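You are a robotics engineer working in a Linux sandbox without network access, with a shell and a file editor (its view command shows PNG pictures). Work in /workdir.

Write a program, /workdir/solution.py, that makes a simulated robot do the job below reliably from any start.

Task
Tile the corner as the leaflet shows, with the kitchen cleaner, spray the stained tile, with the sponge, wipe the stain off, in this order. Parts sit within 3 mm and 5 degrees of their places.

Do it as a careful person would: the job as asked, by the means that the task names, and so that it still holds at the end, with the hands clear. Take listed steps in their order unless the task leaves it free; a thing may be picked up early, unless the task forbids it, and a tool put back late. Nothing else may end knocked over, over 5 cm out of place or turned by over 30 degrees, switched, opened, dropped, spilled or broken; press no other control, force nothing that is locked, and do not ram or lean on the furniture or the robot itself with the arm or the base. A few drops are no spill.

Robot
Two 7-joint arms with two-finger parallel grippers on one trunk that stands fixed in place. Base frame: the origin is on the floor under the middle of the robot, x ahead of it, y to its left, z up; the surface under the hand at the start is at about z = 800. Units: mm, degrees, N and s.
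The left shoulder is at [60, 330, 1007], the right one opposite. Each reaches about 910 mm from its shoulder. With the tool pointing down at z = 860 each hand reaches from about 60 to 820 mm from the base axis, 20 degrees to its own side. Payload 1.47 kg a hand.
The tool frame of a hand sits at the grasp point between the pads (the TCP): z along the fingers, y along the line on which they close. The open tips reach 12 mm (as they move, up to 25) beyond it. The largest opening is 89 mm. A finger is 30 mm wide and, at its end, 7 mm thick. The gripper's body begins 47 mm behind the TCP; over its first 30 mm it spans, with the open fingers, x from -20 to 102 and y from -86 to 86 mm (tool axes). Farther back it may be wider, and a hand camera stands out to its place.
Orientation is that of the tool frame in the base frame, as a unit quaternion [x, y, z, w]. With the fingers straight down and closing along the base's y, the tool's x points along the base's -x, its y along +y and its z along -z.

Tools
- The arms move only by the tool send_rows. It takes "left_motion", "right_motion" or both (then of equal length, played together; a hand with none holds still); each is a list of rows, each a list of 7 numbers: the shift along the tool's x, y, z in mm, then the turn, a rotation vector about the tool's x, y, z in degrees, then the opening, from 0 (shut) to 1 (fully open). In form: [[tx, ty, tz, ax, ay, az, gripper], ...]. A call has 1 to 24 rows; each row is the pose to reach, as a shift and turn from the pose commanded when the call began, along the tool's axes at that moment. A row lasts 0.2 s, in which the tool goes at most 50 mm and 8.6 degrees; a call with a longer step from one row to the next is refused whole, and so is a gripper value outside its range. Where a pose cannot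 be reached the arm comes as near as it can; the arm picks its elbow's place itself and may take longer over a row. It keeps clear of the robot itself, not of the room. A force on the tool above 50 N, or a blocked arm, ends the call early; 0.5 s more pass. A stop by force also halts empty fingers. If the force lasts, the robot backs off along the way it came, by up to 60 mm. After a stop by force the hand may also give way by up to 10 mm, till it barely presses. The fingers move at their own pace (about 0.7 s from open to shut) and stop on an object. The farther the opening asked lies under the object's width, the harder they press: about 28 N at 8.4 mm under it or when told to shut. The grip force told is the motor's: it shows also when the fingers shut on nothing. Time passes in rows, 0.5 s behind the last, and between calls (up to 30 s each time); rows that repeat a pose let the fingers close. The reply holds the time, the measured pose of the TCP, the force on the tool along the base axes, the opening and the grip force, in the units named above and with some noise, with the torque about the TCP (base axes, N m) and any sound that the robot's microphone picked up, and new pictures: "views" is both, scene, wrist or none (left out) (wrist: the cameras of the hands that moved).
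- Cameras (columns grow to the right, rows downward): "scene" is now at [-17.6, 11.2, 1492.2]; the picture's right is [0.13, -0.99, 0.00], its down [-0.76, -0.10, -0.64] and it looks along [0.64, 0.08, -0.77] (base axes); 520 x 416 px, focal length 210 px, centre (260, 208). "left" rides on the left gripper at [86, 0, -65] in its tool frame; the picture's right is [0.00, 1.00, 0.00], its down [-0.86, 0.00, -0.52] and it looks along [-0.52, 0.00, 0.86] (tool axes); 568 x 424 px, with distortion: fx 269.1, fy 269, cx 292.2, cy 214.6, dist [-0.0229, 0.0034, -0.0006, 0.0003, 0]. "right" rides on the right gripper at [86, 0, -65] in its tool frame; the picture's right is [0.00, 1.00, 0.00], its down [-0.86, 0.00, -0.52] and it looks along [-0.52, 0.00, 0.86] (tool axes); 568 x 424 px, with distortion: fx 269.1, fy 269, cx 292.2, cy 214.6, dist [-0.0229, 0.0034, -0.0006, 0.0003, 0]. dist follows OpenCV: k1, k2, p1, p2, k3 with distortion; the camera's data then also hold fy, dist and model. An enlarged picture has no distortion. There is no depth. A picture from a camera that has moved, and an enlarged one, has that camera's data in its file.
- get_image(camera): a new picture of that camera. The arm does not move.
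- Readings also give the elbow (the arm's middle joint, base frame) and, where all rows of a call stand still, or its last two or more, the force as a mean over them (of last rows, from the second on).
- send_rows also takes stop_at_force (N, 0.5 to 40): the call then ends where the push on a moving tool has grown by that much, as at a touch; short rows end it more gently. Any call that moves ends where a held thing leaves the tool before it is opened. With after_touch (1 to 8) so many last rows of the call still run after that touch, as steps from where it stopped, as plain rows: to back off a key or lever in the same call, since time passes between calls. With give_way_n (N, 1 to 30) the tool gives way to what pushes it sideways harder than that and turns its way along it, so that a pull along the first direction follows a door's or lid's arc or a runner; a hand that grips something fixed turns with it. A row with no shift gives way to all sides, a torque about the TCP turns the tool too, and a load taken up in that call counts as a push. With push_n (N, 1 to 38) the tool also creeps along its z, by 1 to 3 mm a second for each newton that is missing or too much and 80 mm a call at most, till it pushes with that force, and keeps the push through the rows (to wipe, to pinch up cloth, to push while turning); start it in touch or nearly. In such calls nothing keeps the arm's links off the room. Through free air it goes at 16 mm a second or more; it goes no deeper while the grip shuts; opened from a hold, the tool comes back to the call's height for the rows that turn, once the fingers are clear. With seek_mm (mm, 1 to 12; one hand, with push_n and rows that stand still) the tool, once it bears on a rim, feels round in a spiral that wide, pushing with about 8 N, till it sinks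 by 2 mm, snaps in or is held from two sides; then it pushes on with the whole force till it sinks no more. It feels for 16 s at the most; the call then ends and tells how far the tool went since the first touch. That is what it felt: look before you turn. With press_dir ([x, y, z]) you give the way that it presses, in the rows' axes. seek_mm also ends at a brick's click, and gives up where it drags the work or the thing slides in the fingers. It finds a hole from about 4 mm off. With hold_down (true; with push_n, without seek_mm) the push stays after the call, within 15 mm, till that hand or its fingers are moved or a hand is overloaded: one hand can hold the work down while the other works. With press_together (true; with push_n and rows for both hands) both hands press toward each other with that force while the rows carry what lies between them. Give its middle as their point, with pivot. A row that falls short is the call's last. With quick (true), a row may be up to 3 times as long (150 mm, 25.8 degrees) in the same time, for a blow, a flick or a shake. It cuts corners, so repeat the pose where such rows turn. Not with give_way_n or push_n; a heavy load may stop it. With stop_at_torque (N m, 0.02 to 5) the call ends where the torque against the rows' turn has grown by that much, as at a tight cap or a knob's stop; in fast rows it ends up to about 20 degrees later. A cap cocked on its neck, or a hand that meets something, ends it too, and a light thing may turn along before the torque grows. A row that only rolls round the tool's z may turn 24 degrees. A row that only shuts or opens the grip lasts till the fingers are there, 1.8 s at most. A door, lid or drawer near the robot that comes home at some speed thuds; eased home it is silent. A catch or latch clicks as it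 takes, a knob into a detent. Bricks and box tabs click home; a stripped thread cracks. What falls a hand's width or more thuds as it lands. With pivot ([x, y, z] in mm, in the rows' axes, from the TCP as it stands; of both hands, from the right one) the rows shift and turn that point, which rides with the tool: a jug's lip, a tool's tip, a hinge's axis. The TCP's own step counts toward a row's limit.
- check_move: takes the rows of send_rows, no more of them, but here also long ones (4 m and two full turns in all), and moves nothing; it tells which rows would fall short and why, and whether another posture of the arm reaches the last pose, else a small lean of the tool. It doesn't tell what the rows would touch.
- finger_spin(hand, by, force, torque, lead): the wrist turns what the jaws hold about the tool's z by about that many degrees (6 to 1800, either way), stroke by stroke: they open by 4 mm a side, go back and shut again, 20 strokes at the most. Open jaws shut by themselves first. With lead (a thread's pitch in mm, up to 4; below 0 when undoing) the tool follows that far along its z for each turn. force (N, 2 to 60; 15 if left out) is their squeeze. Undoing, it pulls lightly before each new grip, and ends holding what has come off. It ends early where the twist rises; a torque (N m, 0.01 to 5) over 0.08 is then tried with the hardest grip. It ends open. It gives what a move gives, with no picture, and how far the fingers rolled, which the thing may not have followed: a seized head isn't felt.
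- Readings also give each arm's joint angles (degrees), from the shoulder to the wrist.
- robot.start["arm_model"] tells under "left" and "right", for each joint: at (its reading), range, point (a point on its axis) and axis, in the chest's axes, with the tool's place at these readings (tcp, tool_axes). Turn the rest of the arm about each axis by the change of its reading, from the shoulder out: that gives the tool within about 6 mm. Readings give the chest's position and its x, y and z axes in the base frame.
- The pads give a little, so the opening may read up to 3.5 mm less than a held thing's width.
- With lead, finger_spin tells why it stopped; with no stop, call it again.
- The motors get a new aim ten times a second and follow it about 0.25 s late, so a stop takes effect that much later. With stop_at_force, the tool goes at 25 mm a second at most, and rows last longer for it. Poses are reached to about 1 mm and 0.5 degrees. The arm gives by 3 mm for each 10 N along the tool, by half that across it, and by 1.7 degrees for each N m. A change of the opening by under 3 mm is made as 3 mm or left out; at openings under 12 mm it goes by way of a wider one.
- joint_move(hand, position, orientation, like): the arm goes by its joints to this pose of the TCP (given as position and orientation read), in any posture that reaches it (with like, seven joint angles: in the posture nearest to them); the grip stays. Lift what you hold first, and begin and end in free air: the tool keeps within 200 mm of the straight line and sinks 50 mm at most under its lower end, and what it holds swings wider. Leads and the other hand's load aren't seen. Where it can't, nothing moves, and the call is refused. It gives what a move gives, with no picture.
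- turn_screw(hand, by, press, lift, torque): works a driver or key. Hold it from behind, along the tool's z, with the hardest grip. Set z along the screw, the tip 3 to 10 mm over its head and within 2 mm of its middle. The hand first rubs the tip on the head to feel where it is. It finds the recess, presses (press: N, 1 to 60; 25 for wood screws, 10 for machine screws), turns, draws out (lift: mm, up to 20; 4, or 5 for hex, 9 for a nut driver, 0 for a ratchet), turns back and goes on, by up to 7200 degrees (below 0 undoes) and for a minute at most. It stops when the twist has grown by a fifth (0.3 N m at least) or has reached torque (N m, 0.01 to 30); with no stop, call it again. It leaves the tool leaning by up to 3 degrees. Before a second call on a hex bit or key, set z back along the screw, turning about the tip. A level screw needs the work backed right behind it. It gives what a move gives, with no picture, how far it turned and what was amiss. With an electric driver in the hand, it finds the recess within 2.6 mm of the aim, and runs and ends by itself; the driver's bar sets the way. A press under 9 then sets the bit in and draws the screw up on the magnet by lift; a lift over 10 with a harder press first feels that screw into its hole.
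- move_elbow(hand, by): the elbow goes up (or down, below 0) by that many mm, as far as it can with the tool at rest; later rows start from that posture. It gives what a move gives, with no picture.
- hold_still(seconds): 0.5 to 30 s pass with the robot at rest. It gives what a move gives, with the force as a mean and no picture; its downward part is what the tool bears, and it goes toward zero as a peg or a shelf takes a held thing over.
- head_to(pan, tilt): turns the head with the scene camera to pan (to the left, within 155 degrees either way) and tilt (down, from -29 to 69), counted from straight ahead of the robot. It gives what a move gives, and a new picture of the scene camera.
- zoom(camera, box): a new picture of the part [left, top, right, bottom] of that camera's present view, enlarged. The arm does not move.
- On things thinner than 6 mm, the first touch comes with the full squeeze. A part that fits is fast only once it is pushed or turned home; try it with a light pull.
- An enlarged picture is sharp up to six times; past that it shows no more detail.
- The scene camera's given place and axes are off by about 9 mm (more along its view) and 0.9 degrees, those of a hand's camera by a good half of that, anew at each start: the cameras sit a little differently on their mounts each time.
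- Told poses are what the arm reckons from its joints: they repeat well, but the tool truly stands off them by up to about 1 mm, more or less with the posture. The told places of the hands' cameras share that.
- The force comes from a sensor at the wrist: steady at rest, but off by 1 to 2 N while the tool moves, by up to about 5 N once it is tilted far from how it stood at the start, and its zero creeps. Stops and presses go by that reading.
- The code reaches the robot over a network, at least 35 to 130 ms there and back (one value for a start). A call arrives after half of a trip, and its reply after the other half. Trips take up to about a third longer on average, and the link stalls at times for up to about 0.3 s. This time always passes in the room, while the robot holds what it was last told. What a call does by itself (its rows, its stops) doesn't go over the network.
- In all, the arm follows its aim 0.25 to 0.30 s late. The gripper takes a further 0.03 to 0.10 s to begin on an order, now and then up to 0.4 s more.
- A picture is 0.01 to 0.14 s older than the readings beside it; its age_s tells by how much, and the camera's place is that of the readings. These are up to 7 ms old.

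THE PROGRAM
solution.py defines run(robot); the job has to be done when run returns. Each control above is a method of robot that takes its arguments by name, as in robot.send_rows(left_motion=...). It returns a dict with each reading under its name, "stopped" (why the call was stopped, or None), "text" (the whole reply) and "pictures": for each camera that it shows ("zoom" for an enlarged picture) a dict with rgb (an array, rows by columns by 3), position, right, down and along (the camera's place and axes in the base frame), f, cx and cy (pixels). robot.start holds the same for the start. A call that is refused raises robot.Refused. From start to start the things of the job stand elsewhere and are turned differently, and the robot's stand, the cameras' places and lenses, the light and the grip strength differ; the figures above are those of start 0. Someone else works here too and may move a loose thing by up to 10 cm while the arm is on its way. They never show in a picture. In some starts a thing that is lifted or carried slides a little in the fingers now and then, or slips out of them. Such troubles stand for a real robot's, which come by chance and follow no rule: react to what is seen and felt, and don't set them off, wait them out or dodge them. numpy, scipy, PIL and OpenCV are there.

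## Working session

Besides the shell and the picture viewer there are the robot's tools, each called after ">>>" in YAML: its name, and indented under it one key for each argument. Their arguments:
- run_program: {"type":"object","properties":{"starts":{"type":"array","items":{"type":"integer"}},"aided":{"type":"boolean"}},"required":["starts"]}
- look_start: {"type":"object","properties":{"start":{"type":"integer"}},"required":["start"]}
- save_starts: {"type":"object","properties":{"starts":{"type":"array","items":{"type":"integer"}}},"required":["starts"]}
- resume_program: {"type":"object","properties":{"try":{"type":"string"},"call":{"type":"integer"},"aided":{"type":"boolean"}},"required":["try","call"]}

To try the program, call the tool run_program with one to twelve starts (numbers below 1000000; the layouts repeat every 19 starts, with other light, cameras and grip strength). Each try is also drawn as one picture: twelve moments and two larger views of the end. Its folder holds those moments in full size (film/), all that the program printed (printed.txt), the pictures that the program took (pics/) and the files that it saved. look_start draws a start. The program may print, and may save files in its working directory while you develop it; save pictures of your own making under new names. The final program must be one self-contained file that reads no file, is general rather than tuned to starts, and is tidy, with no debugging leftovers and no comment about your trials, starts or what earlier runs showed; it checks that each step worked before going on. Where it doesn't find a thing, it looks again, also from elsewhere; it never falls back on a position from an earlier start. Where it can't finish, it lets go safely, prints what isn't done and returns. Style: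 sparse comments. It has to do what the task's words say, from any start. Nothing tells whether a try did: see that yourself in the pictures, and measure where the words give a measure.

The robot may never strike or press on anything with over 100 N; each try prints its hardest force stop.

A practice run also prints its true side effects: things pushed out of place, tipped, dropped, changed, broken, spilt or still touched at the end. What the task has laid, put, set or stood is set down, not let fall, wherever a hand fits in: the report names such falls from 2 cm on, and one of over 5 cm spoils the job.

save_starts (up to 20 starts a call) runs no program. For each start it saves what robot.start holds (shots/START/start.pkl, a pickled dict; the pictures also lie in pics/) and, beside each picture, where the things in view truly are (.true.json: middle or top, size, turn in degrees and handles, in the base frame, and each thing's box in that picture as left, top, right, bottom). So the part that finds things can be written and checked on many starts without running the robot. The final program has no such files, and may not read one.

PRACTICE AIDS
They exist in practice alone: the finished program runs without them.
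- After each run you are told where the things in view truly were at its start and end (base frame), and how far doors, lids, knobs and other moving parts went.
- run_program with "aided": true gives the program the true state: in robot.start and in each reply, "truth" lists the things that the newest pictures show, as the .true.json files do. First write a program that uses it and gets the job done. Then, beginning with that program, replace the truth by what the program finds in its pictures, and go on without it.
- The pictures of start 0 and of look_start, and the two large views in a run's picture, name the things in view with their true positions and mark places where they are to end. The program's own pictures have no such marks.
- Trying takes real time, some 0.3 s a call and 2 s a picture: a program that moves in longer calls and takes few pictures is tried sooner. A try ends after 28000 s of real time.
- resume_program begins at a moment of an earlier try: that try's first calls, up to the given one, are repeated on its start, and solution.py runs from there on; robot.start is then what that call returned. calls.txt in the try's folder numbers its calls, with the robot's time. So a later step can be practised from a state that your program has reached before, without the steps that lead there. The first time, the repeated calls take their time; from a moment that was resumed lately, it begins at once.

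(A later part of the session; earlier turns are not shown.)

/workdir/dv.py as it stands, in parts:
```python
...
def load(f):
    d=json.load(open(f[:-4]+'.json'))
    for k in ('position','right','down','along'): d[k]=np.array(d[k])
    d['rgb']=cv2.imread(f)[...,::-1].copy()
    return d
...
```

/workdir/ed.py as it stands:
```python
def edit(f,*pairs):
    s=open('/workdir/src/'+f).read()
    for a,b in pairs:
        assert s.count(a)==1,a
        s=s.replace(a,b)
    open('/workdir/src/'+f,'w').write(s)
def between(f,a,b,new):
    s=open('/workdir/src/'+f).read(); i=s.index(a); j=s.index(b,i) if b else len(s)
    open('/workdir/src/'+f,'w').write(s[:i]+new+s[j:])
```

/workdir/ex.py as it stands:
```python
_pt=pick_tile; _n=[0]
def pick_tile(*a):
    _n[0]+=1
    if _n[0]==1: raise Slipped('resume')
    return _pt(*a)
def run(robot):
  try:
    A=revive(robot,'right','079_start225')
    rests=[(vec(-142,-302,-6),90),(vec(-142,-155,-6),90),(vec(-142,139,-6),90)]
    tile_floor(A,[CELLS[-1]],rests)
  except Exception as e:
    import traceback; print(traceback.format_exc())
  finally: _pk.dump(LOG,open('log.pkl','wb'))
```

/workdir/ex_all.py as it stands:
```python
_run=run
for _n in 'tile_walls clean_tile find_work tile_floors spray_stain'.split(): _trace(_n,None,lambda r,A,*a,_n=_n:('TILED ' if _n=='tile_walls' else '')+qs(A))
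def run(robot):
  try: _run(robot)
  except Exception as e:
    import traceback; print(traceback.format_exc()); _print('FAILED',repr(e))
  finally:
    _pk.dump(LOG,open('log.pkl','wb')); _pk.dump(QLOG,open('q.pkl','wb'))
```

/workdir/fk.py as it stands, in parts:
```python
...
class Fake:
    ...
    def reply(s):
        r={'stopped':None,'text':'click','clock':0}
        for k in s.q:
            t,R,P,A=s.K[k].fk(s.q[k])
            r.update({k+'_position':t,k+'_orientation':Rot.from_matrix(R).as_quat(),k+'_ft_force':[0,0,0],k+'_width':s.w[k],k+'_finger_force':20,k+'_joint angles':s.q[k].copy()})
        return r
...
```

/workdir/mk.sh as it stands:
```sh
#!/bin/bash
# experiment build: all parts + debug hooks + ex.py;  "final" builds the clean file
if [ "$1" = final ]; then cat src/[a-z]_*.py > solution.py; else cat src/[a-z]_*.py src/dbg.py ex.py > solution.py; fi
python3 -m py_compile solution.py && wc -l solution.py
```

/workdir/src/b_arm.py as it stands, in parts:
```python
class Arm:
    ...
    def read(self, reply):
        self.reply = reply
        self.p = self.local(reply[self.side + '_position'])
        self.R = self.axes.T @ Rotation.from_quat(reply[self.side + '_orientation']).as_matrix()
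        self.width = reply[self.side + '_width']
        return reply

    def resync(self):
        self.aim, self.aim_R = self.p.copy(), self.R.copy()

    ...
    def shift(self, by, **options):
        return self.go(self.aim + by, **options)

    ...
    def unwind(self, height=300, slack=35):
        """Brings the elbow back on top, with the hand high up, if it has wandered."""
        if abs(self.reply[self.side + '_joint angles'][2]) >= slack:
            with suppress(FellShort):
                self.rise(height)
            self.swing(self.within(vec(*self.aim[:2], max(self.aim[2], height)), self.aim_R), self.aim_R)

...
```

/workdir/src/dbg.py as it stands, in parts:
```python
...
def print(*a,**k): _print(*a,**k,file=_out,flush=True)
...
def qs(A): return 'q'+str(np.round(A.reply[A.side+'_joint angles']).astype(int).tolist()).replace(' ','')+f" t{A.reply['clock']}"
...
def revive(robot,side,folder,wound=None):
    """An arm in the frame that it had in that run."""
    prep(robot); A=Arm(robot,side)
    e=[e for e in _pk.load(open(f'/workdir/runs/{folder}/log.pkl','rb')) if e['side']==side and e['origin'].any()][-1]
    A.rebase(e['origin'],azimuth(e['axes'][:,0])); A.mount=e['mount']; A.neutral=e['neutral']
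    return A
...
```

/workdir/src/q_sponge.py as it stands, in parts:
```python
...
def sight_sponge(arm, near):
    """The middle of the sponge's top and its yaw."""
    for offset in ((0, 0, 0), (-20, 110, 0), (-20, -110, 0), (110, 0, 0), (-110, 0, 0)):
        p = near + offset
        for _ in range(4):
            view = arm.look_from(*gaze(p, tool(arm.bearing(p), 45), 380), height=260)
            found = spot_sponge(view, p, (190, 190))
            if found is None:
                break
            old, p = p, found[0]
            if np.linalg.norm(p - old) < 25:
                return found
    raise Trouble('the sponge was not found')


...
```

```bash
cd /workdir; cp solution.py final_084.py; for r in runs/084_*; do echo -n "$r:$(cat $r/printed.txt | wc -c) "; done; echo; python3 - <<'E'
import cv2,glob,numpy as np,re
ims=[]
for r in sorted(glob.glob('runs/084_*')):
    f=max(glob.glob(r+'/pics/*_right.png'),key=lambda f:int(re.findall(r'(\d+)_right',f)[0]))
    im=cv2.imread(f)[::-1,::-1][0:260,130:430].copy(); im=np.clip(im*min(2,200/np.percentile(im,97)),0,255).astype('u1'); cv2.putText(im,r[-3:],(4,250),0,.6,(0,255,255),1); ims.append(im)
cv2.imwrite('v/a.png',np.vstack([np.hstack(ims[:5]),np.hstack(ims[5:])]))
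E
cp ex_all.py ex.py; ./mk.sh
```

```text
runs/084_start229:0 runs/084_start231:0 runs/084_start232:0 runs/084_start233:0 runs/084_start234:0 runs/084_start235:0 runs/084_start237:0 runs/084_start240:0 runs/084_start241:0 runs/084_start243:0 
1618 solution.py
```

View /workdir/v/a.png

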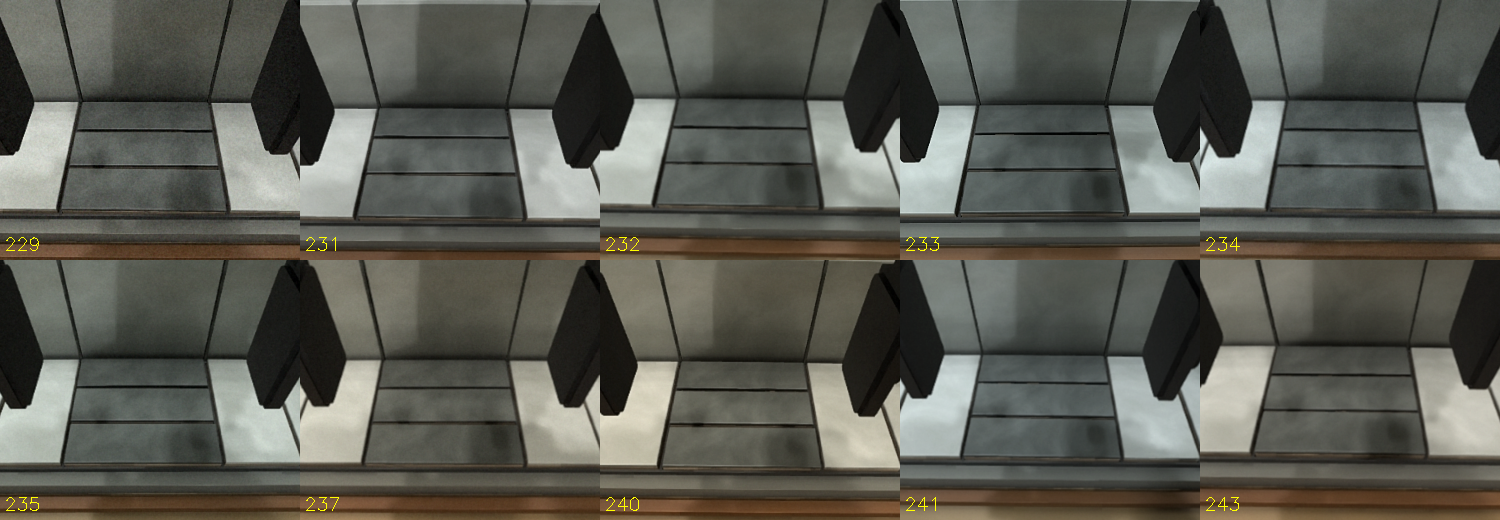

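>>> run_program:
  starts: [240]

```text
start 240: the program ran to its end; ended at 1025 s after 525 calls; force stops 0; side effects: none; picture: runs/085_start240/film.png
truly, at the start (base frame, mm): white floor tile middle [285.0, 285.0, 824.0], turned 0.0 degrees; white floor tile middle [258.0, 155.0, 824.0], turned -90.0 degrees; white floor tile middle [258.0, -139.0, 824.0], turned -90.0 degrees; white floor tile middle [258.0, -286.0, 824.0], turned -90.0 degrees; grey floor tile middle [432.0, 265.0, 824.0], turned 0.0 degrees; grey floor tile middle [432.0, 335.0, 824.0], turned 0.0 degrees; grey floor tile middle [258.0, 8.0, 824.0], turned -90.0 degrees; skirting tile middle [479.0, -286.0, 863.0], turned -90.0 degrees; stained tile middle [335.0, -286.0, 863.0], turned -90.0 degrees; skirting tile middle [383.0, -286.0, 863.0], turned -90.0 degrees; skirting tile middle [431.0, -286.0, 863.0], turned -90.0 degrees; kitchen cleaner middle [778.0, -427.0, 935.0], turned -76.0 degrees; sponge middle [617.0, -307.0, 816.0]; corner panel middle [406.0, 10.0, 873.0], turned -90.0 degrees; tiling board middle [355.0, -10.0, 816.0], turned -90.0 degrees; blue nozzle middle [728.0, 23.0, 1068.0], turned to 0.0 degrees (shut 0.0, open 90.0)
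truly, at the end (base frame, mm): white floor tile middle [401.0, 161.0, 840.0], turned 180.0 degrees; white floor tile middle [401.0, 103.0, 840.0], turned 180.0 degrees; white floor tile middle [400.0, -129.0, 840.0], turned 0.0 degrees; white floor tile middle [400.0, -71.0, 840.0], turned 0.0 degrees; grey floor tile middle [440.0, 16.0, 840.0], turned -90.0 degrees; grey floor tile middle [400.0, 16.0, 840.0], turned -90.0 degrees; grey floor tile middle [362.0, 16.0, 840.0], turned -90.0 degrees; skirting tile middle [401.0, -165.0, 873.0], turned 180.0 degrees; stained tile middle [465.0, 16.0, 873.0], turned -90.0 degrees; skirting tile middle [465.0, 132.0, 873.0], turned -90.0 degrees; skirting tile middle [465.0, -100.0, 873.0], turned -90.0 degrees; kitchen cleaner middle [778.0, -429.0, 935.0], turned -76.0 degrees; sponge middle [616.0, -308.0, 816.0]; tiling leaflet middle [440.0, -628.0, 933.0], turned -114.0 degrees
truly, parts that move: blue nozzle turns from 0 (shut) to 90 (open) degrees: 0 at the start, 0 to 0 on the way, 0 at the end; blue trigger turns from 0 (shut) to 30 (open) degrees: -0 at the start, -0 to -0 on the way, -0 at the end; left double base unit door turns from 0 (shut) to 108 (open) degrees: 0 at the start, 0 to 0 on the way, 0 at the end; top drawer slides from 0 (shut) to 475 (open) mm: 0 at the start, 0 to 0 on the way, 0 at the end; second drawer slides from 0 (shut) to 475 (open) mm: 0 at the start, 0 to 0 on the way, 0 at the end; kitchen cleaner trigger turns from 0 (shut) to 20 (open) degrees: -0 at the start, -0 to 20 on the way, -0 at the end; soap dispenser pump slides from 0 (shut) to 13 (open) mm: -0 at the start, -0 to -0 on the way, -0 at the end
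```

```bash
cd /workdir && python3 t_leaf.py 085_start240; grep -A30 TILED runs/085_start240/dbg.txt | grep -v "spot_\|release" | sed 's/  */ /g' | cut -c1-150
```

```text
085_start240
    wipe_stain -12 fore 963.7 [ 208. -330.   -3.] [ 109.  -49. -109.  123.  -55.   31.   -9.] 1.0
    set_cleaner 2 fore 943.1 [ 364. -447.  173.] [ 124.  -34. -128.  102.  -26.   11.   -6.] 1.0
    sight_sponge 18 wrist 1002.6 [ 198. -348.   83.] [ 86. -34. -74. 108. -23.  61. -24.] 0.2
 tile_walls TILED q[34,-2,8,115,-18,85,46] t730.1
 sight_cleaner ([ 378.8 -444.9 -35. ] 104.33) q[25,0,-22,104,-32,46,52] t741.7
 swing right 1 4.8 q[-10,7,-6,90,15,56,-30] t746.5
 take_cleaner None [ 363.8 -447.7 184. ] w 32.3 27.6 F [ -0.8 -0.1 -10.2] q[-15,22,7,99,40,18,-53] t753.6
 set_cleaner None [-112.1 -70.6 354.8] w 42.8 0.1 F [-0.1 0.4 -0.8] q[7,-51,30,124,16,73,14] t774.7
 carry_cleaner angle -95 104->113 ---
 sight_cleaner ([ -4.7 -35. 10. ] 112.61) q[8,-66,31,136,21,65,12] t778.7
 swing right 1 5.7 q[39,-7,-20,93,28,95,-91] t784.4
 take_cleaner None [ -2. -42.9 281.4] w 23.9 27.9 F [-1.1 1.1 -7.4] q[42,-10,-14,108,28,80,-89] t791.4
 set_cleaner None [-71. -6.4 354.7] w 59.6 0.0 F [ 0. 0.1 -0.6] q[26,-30,23,117,0,64,25] t806.2
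 carry_cleaner angle 0 113->25 ---
 sight_cleaner ([-7.4 23.8 10. ] 24.85) q[22,-52,30,133,8,57,24] t810.5
 swing right 1 5.7 q[130,-42,-23,131,-74,104,100] t816.2
 take_cleaner None [-22. 16.5 138.3] w 55.6 27.5 F [-1.5 -0.6 -9.2] q[127,-35,-65,156,-131,68,127] t824.9
 squeeze 4 [-85.2 125.8 204.6] w 76.4 0.0 F [ 0.4 -0.1 2.6] q[38,-16,-42,141,54,97,-81] t855.0
 set_cleaner None [-137.6 -36.9 356. ] w 88.8 0.0 F [-0.8 -0.8 -1.7] q[128,-41,-22,131,-73,103,100] t877.6
 sight_cleaner ([-6.6 25.9 10. ] 25.01) q[134,-54,-29,127,-64,97,80] t882.5
 swing right 1 4.7 q[55,-26,4,116,-16,66,37] t887.2
 take_cleaner None [-14.9 22.8 282. ] w 23.9 27.6 F [-0.2 1.1 -7.6] q[52,-18,1,121,-17,51,36] t894.2
 set_cleaner None [ 24. -99.4 355.2] w 59.6 0.1 F [-1. 0.7 0.9] q[80,-10,-55,92,21,94,-88] t908.8
 carry_cleaner angle 0 25->115 ---
 sight_cleaner ([ -7.3 -31.9 10. ] 115.25) q[23,-59,26,137,7,62,24] t913.0
 swing right 1 4.2 q[57,-40,3,124,-17,72,41] t917.2
 take_cleaner None [-21.7 -38.4 233.4] w 32.3 27.8 F [-1.6 -1.1 -9. ] q[42,-34,6,148,-40,27,59] t924.7
```

```bash
cd /workdir && python3 - <<'E'
import pickle,glob,numpy as np
Q=[q for q in pickle.load(open('runs/085_start240/q.pkl','rb')) if q[1]=='right']
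for q in Q:
    if 924<q[0]<965: print(q[0],np.round(q[2]).astype(int).tolist(),q[3])
for r in sorted(glob.glob('runs/07[89]_*')):
    try: Q=[q for q in pickle.load(open(r+'/q.pkl','rb')) if q[1]=='right']
    except: continue
    d={}
    for q in Q:
        if q[3] in('set_cleaner','sight_cleaner','sight_sponge','wipe_stain','scrub','carry_cleaner','stand_skirting','seat_skirting'): d[q[3][:9]]=min(d.get(q[3][:9],0),round(q[2][2]))
    print(r[-3:],*[f'{k}:{v}' for k,v in d.items() if v<-55])
E
```

```text
924.7 [42, -34, 6, 148, -40, 27, 59] take_cleaner
930.0 [52, -28, -40, 123, -25, 31, 10] carry_cleaner
934.0 [120, -31, -121, 98, -21, 20, -9] carry_cleaner
935.2 [121, -32, -124, 100, -23, 16, -8] set_cleaner
940.1 [123, -34, -127, 102, -25, 11, -7] set_cleaner
941.5 [123, -34, -127, 102, -25, 11, -7] set_cleaner
943.1 [124, -34, -128, 102, -26, 11, -6] set_cleaner
943.9 [124, -34, -128, 102, -26, 11, -6] set_cleaner
945.9 [102, -26, -108, 112, -19, 15, -11] set_cleaner
947.4 [102, -21, -103, 90, -15, 56, -11] set_cleaner
949.4 [77, -24, -84, 105, -7, 41, -26] sight_cleaner
952.4 [54, 1, -50, 104, -31, 46, 51] sight_cleaner
956.4 [50, -40, -42, 140, -55, 34, 40] sight_sponge
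957.3 [49, -46, -40, 143, -56, 37, 40] sight_sponge
959.5 [96, -44, -82, 112, -37, 56, -15] wipe_stain
961.1 [104, -47, -101, 122, -50, 36, -11] wipe_stain
963.7 [109, -49, -109, 123, -55, 31, -9] wipe_stain
196 set_clean:-67
197 set_clean:-66
198 set_clean:-80 sight_spo:-57
199
200
201 carry_cle:-56 set_clean:-68
204
206
200 sight_cle:-60 set_clean:-68
204 set_clean:-66
209
211
217 sight_cle:-56 set_clean:-79 sight_spo:-61
225
226 set_clean:-80
227 set_clean:-79
```

```bash
cd /workdir && grep -n " 93[04]\.0 s" runs/085_start240/calls.txt; cat > ex.py <<'E'
def run(robot):
  try:
    A=revive(robot,'right','085_start240'); A.opening=0
    print(qs(A),A.p,A.reply['right_elbow'])
    for by in (300,300):
        r=A.read(robot.move_elbow(hand='right',by=by)); print(qs(A),A.p,A.reply['right_elbow'],A.width,r['stopped'],r['text'][:200])
    A.resync(); A.shift(-Z*60,step=20); print(qs(A),A.p)
  except Exception as e:
    import traceback; print(traceback.format_exc())
E
./mk.sh
```

```text
477:477 930.0 s send_rows
478:478 934.0 s send_rows
1619 solution.py
```

>>> resume_program:
  try: "085_start240"
  call: 478

```text
start 240: the program ran to its end; ended at 938 s after 3 calls; force stops 0; side effects: none; picture: runs/086_start240/film.png
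truly, at the start (base frame, mm): white floor tile middle [285.0, 285.0, 824.0], turned 0.0 degrees; white floor tile middle [258.0, 155.0, 824.0], turned -90.0 degrees; white floor tile middle [258.0, -139.0, 824.0], turned -90.0 degrees; white floor tile middle [258.0, -286.0, 824.0], turned -90.0 degrees; grey floor tile middle [432.0, 265.0, 824.0], turned 0.0 degrees; grey floor tile middle [432.0, 335.0, 824.0], turned 0.0 degrees; grey floor tile middle [258.0, 8.0, 824.0], turned -90.0 degrees; skirting tile middle [479.0, -286.0, 863.0], turned -90.0 degrees; stained tile middle [335.0, -286.0, 863.0], turned -90.0 degrees; skirting tile middle [383.0, -286.0, 863.0], turned -90.0 degrees; skirting tile middle [431.0, -286.0, 863.0], turned -90.0 degrees; kitchen cleaner middle [778.0, -427.0, 935.0], turned -76.0 degrees; sponge middle [617.0, -307.0, 816.0]; corner panel middle [406.0, 10.0, 873.0], turned -90.0 degrees; tiling board middle [355.0, -10.0, 816.0], turned -90.0 degrees; blue nozzle middle [728.0, 23.0, 1068.0], turned to 0.0 degrees (shut 0.0, open 90.0)
truly, at the end (base frame, mm): white floor tile middle [400.0, 161.0, 840.0], turned 180.0 degrees; white floor tile middle [401.0, 103.0, 840.0], turned 180.0 degrees; white floor tile middle [400.0, -129.0, 840.0], turned 0.0 degrees; white floor tile middle [400.0, -71.0, 840.0], turned 0.0 degrees; grey floor tile middle [439.0, 16.0, 840.0], turned -90.0 degrees; grey floor tile middle [400.0, 16.0, 840.0], turned -90.0 degrees; grey floor tile middle [361.0, 16.0, 840.0], turned -90.0 degrees; skirting tile middle [400.0, -165.0, 873.0], turned 180.0 degrees; stained tile middle [465.0, 16.0, 873.0], turned -90.0 degrees; skirting tile middle [465.0, 132.0, 873.0], turned -90.0 degrees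; skirting tile middle [465.0, -100.0, 873.0], turned -90.0 degrees; kitchen cleaner middle [777.0, -429.0, 936.0], turned -76.0 degrees; sponge middle [617.0, -307.0, 816.0]; kitchen cleaner trigger middle [767.0, -393.0, 1026.0], turned to -0.0 degrees (shut 0.0, open 20.0); lid middle [840.0, -560.0, 1039.0], turned -98.0 degrees; soap dispenser pump middle [860.0, -300.0, 958.0], slid to -0.0 (shut 0.0, open 13.0)
truly, parts that move: blue nozzle turns from 0 (shut) to 90 (open) degrees: 0 at the start, 0 to 0 on the way, 0 at the end; blue trigger turns from 0 (shut) to 30 (open) degrees: -0 at the start, -0 to -0 on the way, -0 at the end; left double base unit door turns from 0 (shut) to 108 (open) degrees: 0 at the start, 0 to 0 on the way, 0 at the end; top drawer slides from 0 (shut) to 475 (open) mm: 0 at the start, 0 to 0 on the way, 0 at the end; second drawer slides from 0 (shut) to 475 (open) mm: 0 at the start, 0 to 0 on the way, 0 at the end; kitchen cleaner trigger turns from 0 (shut) to 20 (open) degrees: -0 at the start, -0 to 20 on the way, -0 at the end; soap dispenser pump slides from 0 (shut) to 13 (open) mm: -0 at the start, -0 to -0 on the way, -0 at the end
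```

```bash
cd /workdir && cat runs/086_start240/dbg.txt | cut -c1-400
```

```text
q[120,-31,-121,98,-21,20,-9] t934.0 [ 361.7 -449.8  236.2] [184.0, -458.0, 1245.2]
q[135,-22,-140,98,8,18,-28] t935.3 [ 362.3 -449.1  235. ] [190.0, -411.0, 1262.1] 32.3 None clock: 935.3
left_position: [300.8, 450.7, 1200.2]
left_orientation: [-0.706, 0.708, -0.002, -0.003]
left_ft_force: [-0.3, 0.5, 0.9]
left_moment: [-0.12, -0.08, -0.03]
left_width: 88.8
left_finger_for
q[150,-19,-157,98,23,20,-39] t936.5 [ 362.1 -450.2  234.9] [194.0, -382.9, 1268.0] 32.3 None clock: 936.5
left_position: [300.9, 450.8, 1200.2]
left_orientation: [-0.706, 0.708, -0.002, -0.003]
left_ft_force: [-0.2, 0.5, 0.8]
left_moment: [-0.12, -0.08, -0.03]
left_width: 88.8
left_finger_for
q[144,-24,-149,102,20,11,-40] t938.4 [ 362.1 -449.9  176. ]
```

```bash
cd /workdir && python3 - <<'E'
from ed import *
edit('q_sponge.py',('''    """The middle of the sponge's top and its yaw."""
''','''    """The middle of the sponge's top and its yaw."""
    arm.unwind(330, 25)
'''))
E
cp ex_all.py ex.py; ./mk.sh; for s in 259 247 255 257 258 261 263 264 265 249 278 266; do echo -n "$s:$((s%19)) "; done
```

```text
1619 solution.py
259:12 247:0 255:8 257:10 258:11 261:14 263:16 264:17 265:18 249:2 278:12 266:0 
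```

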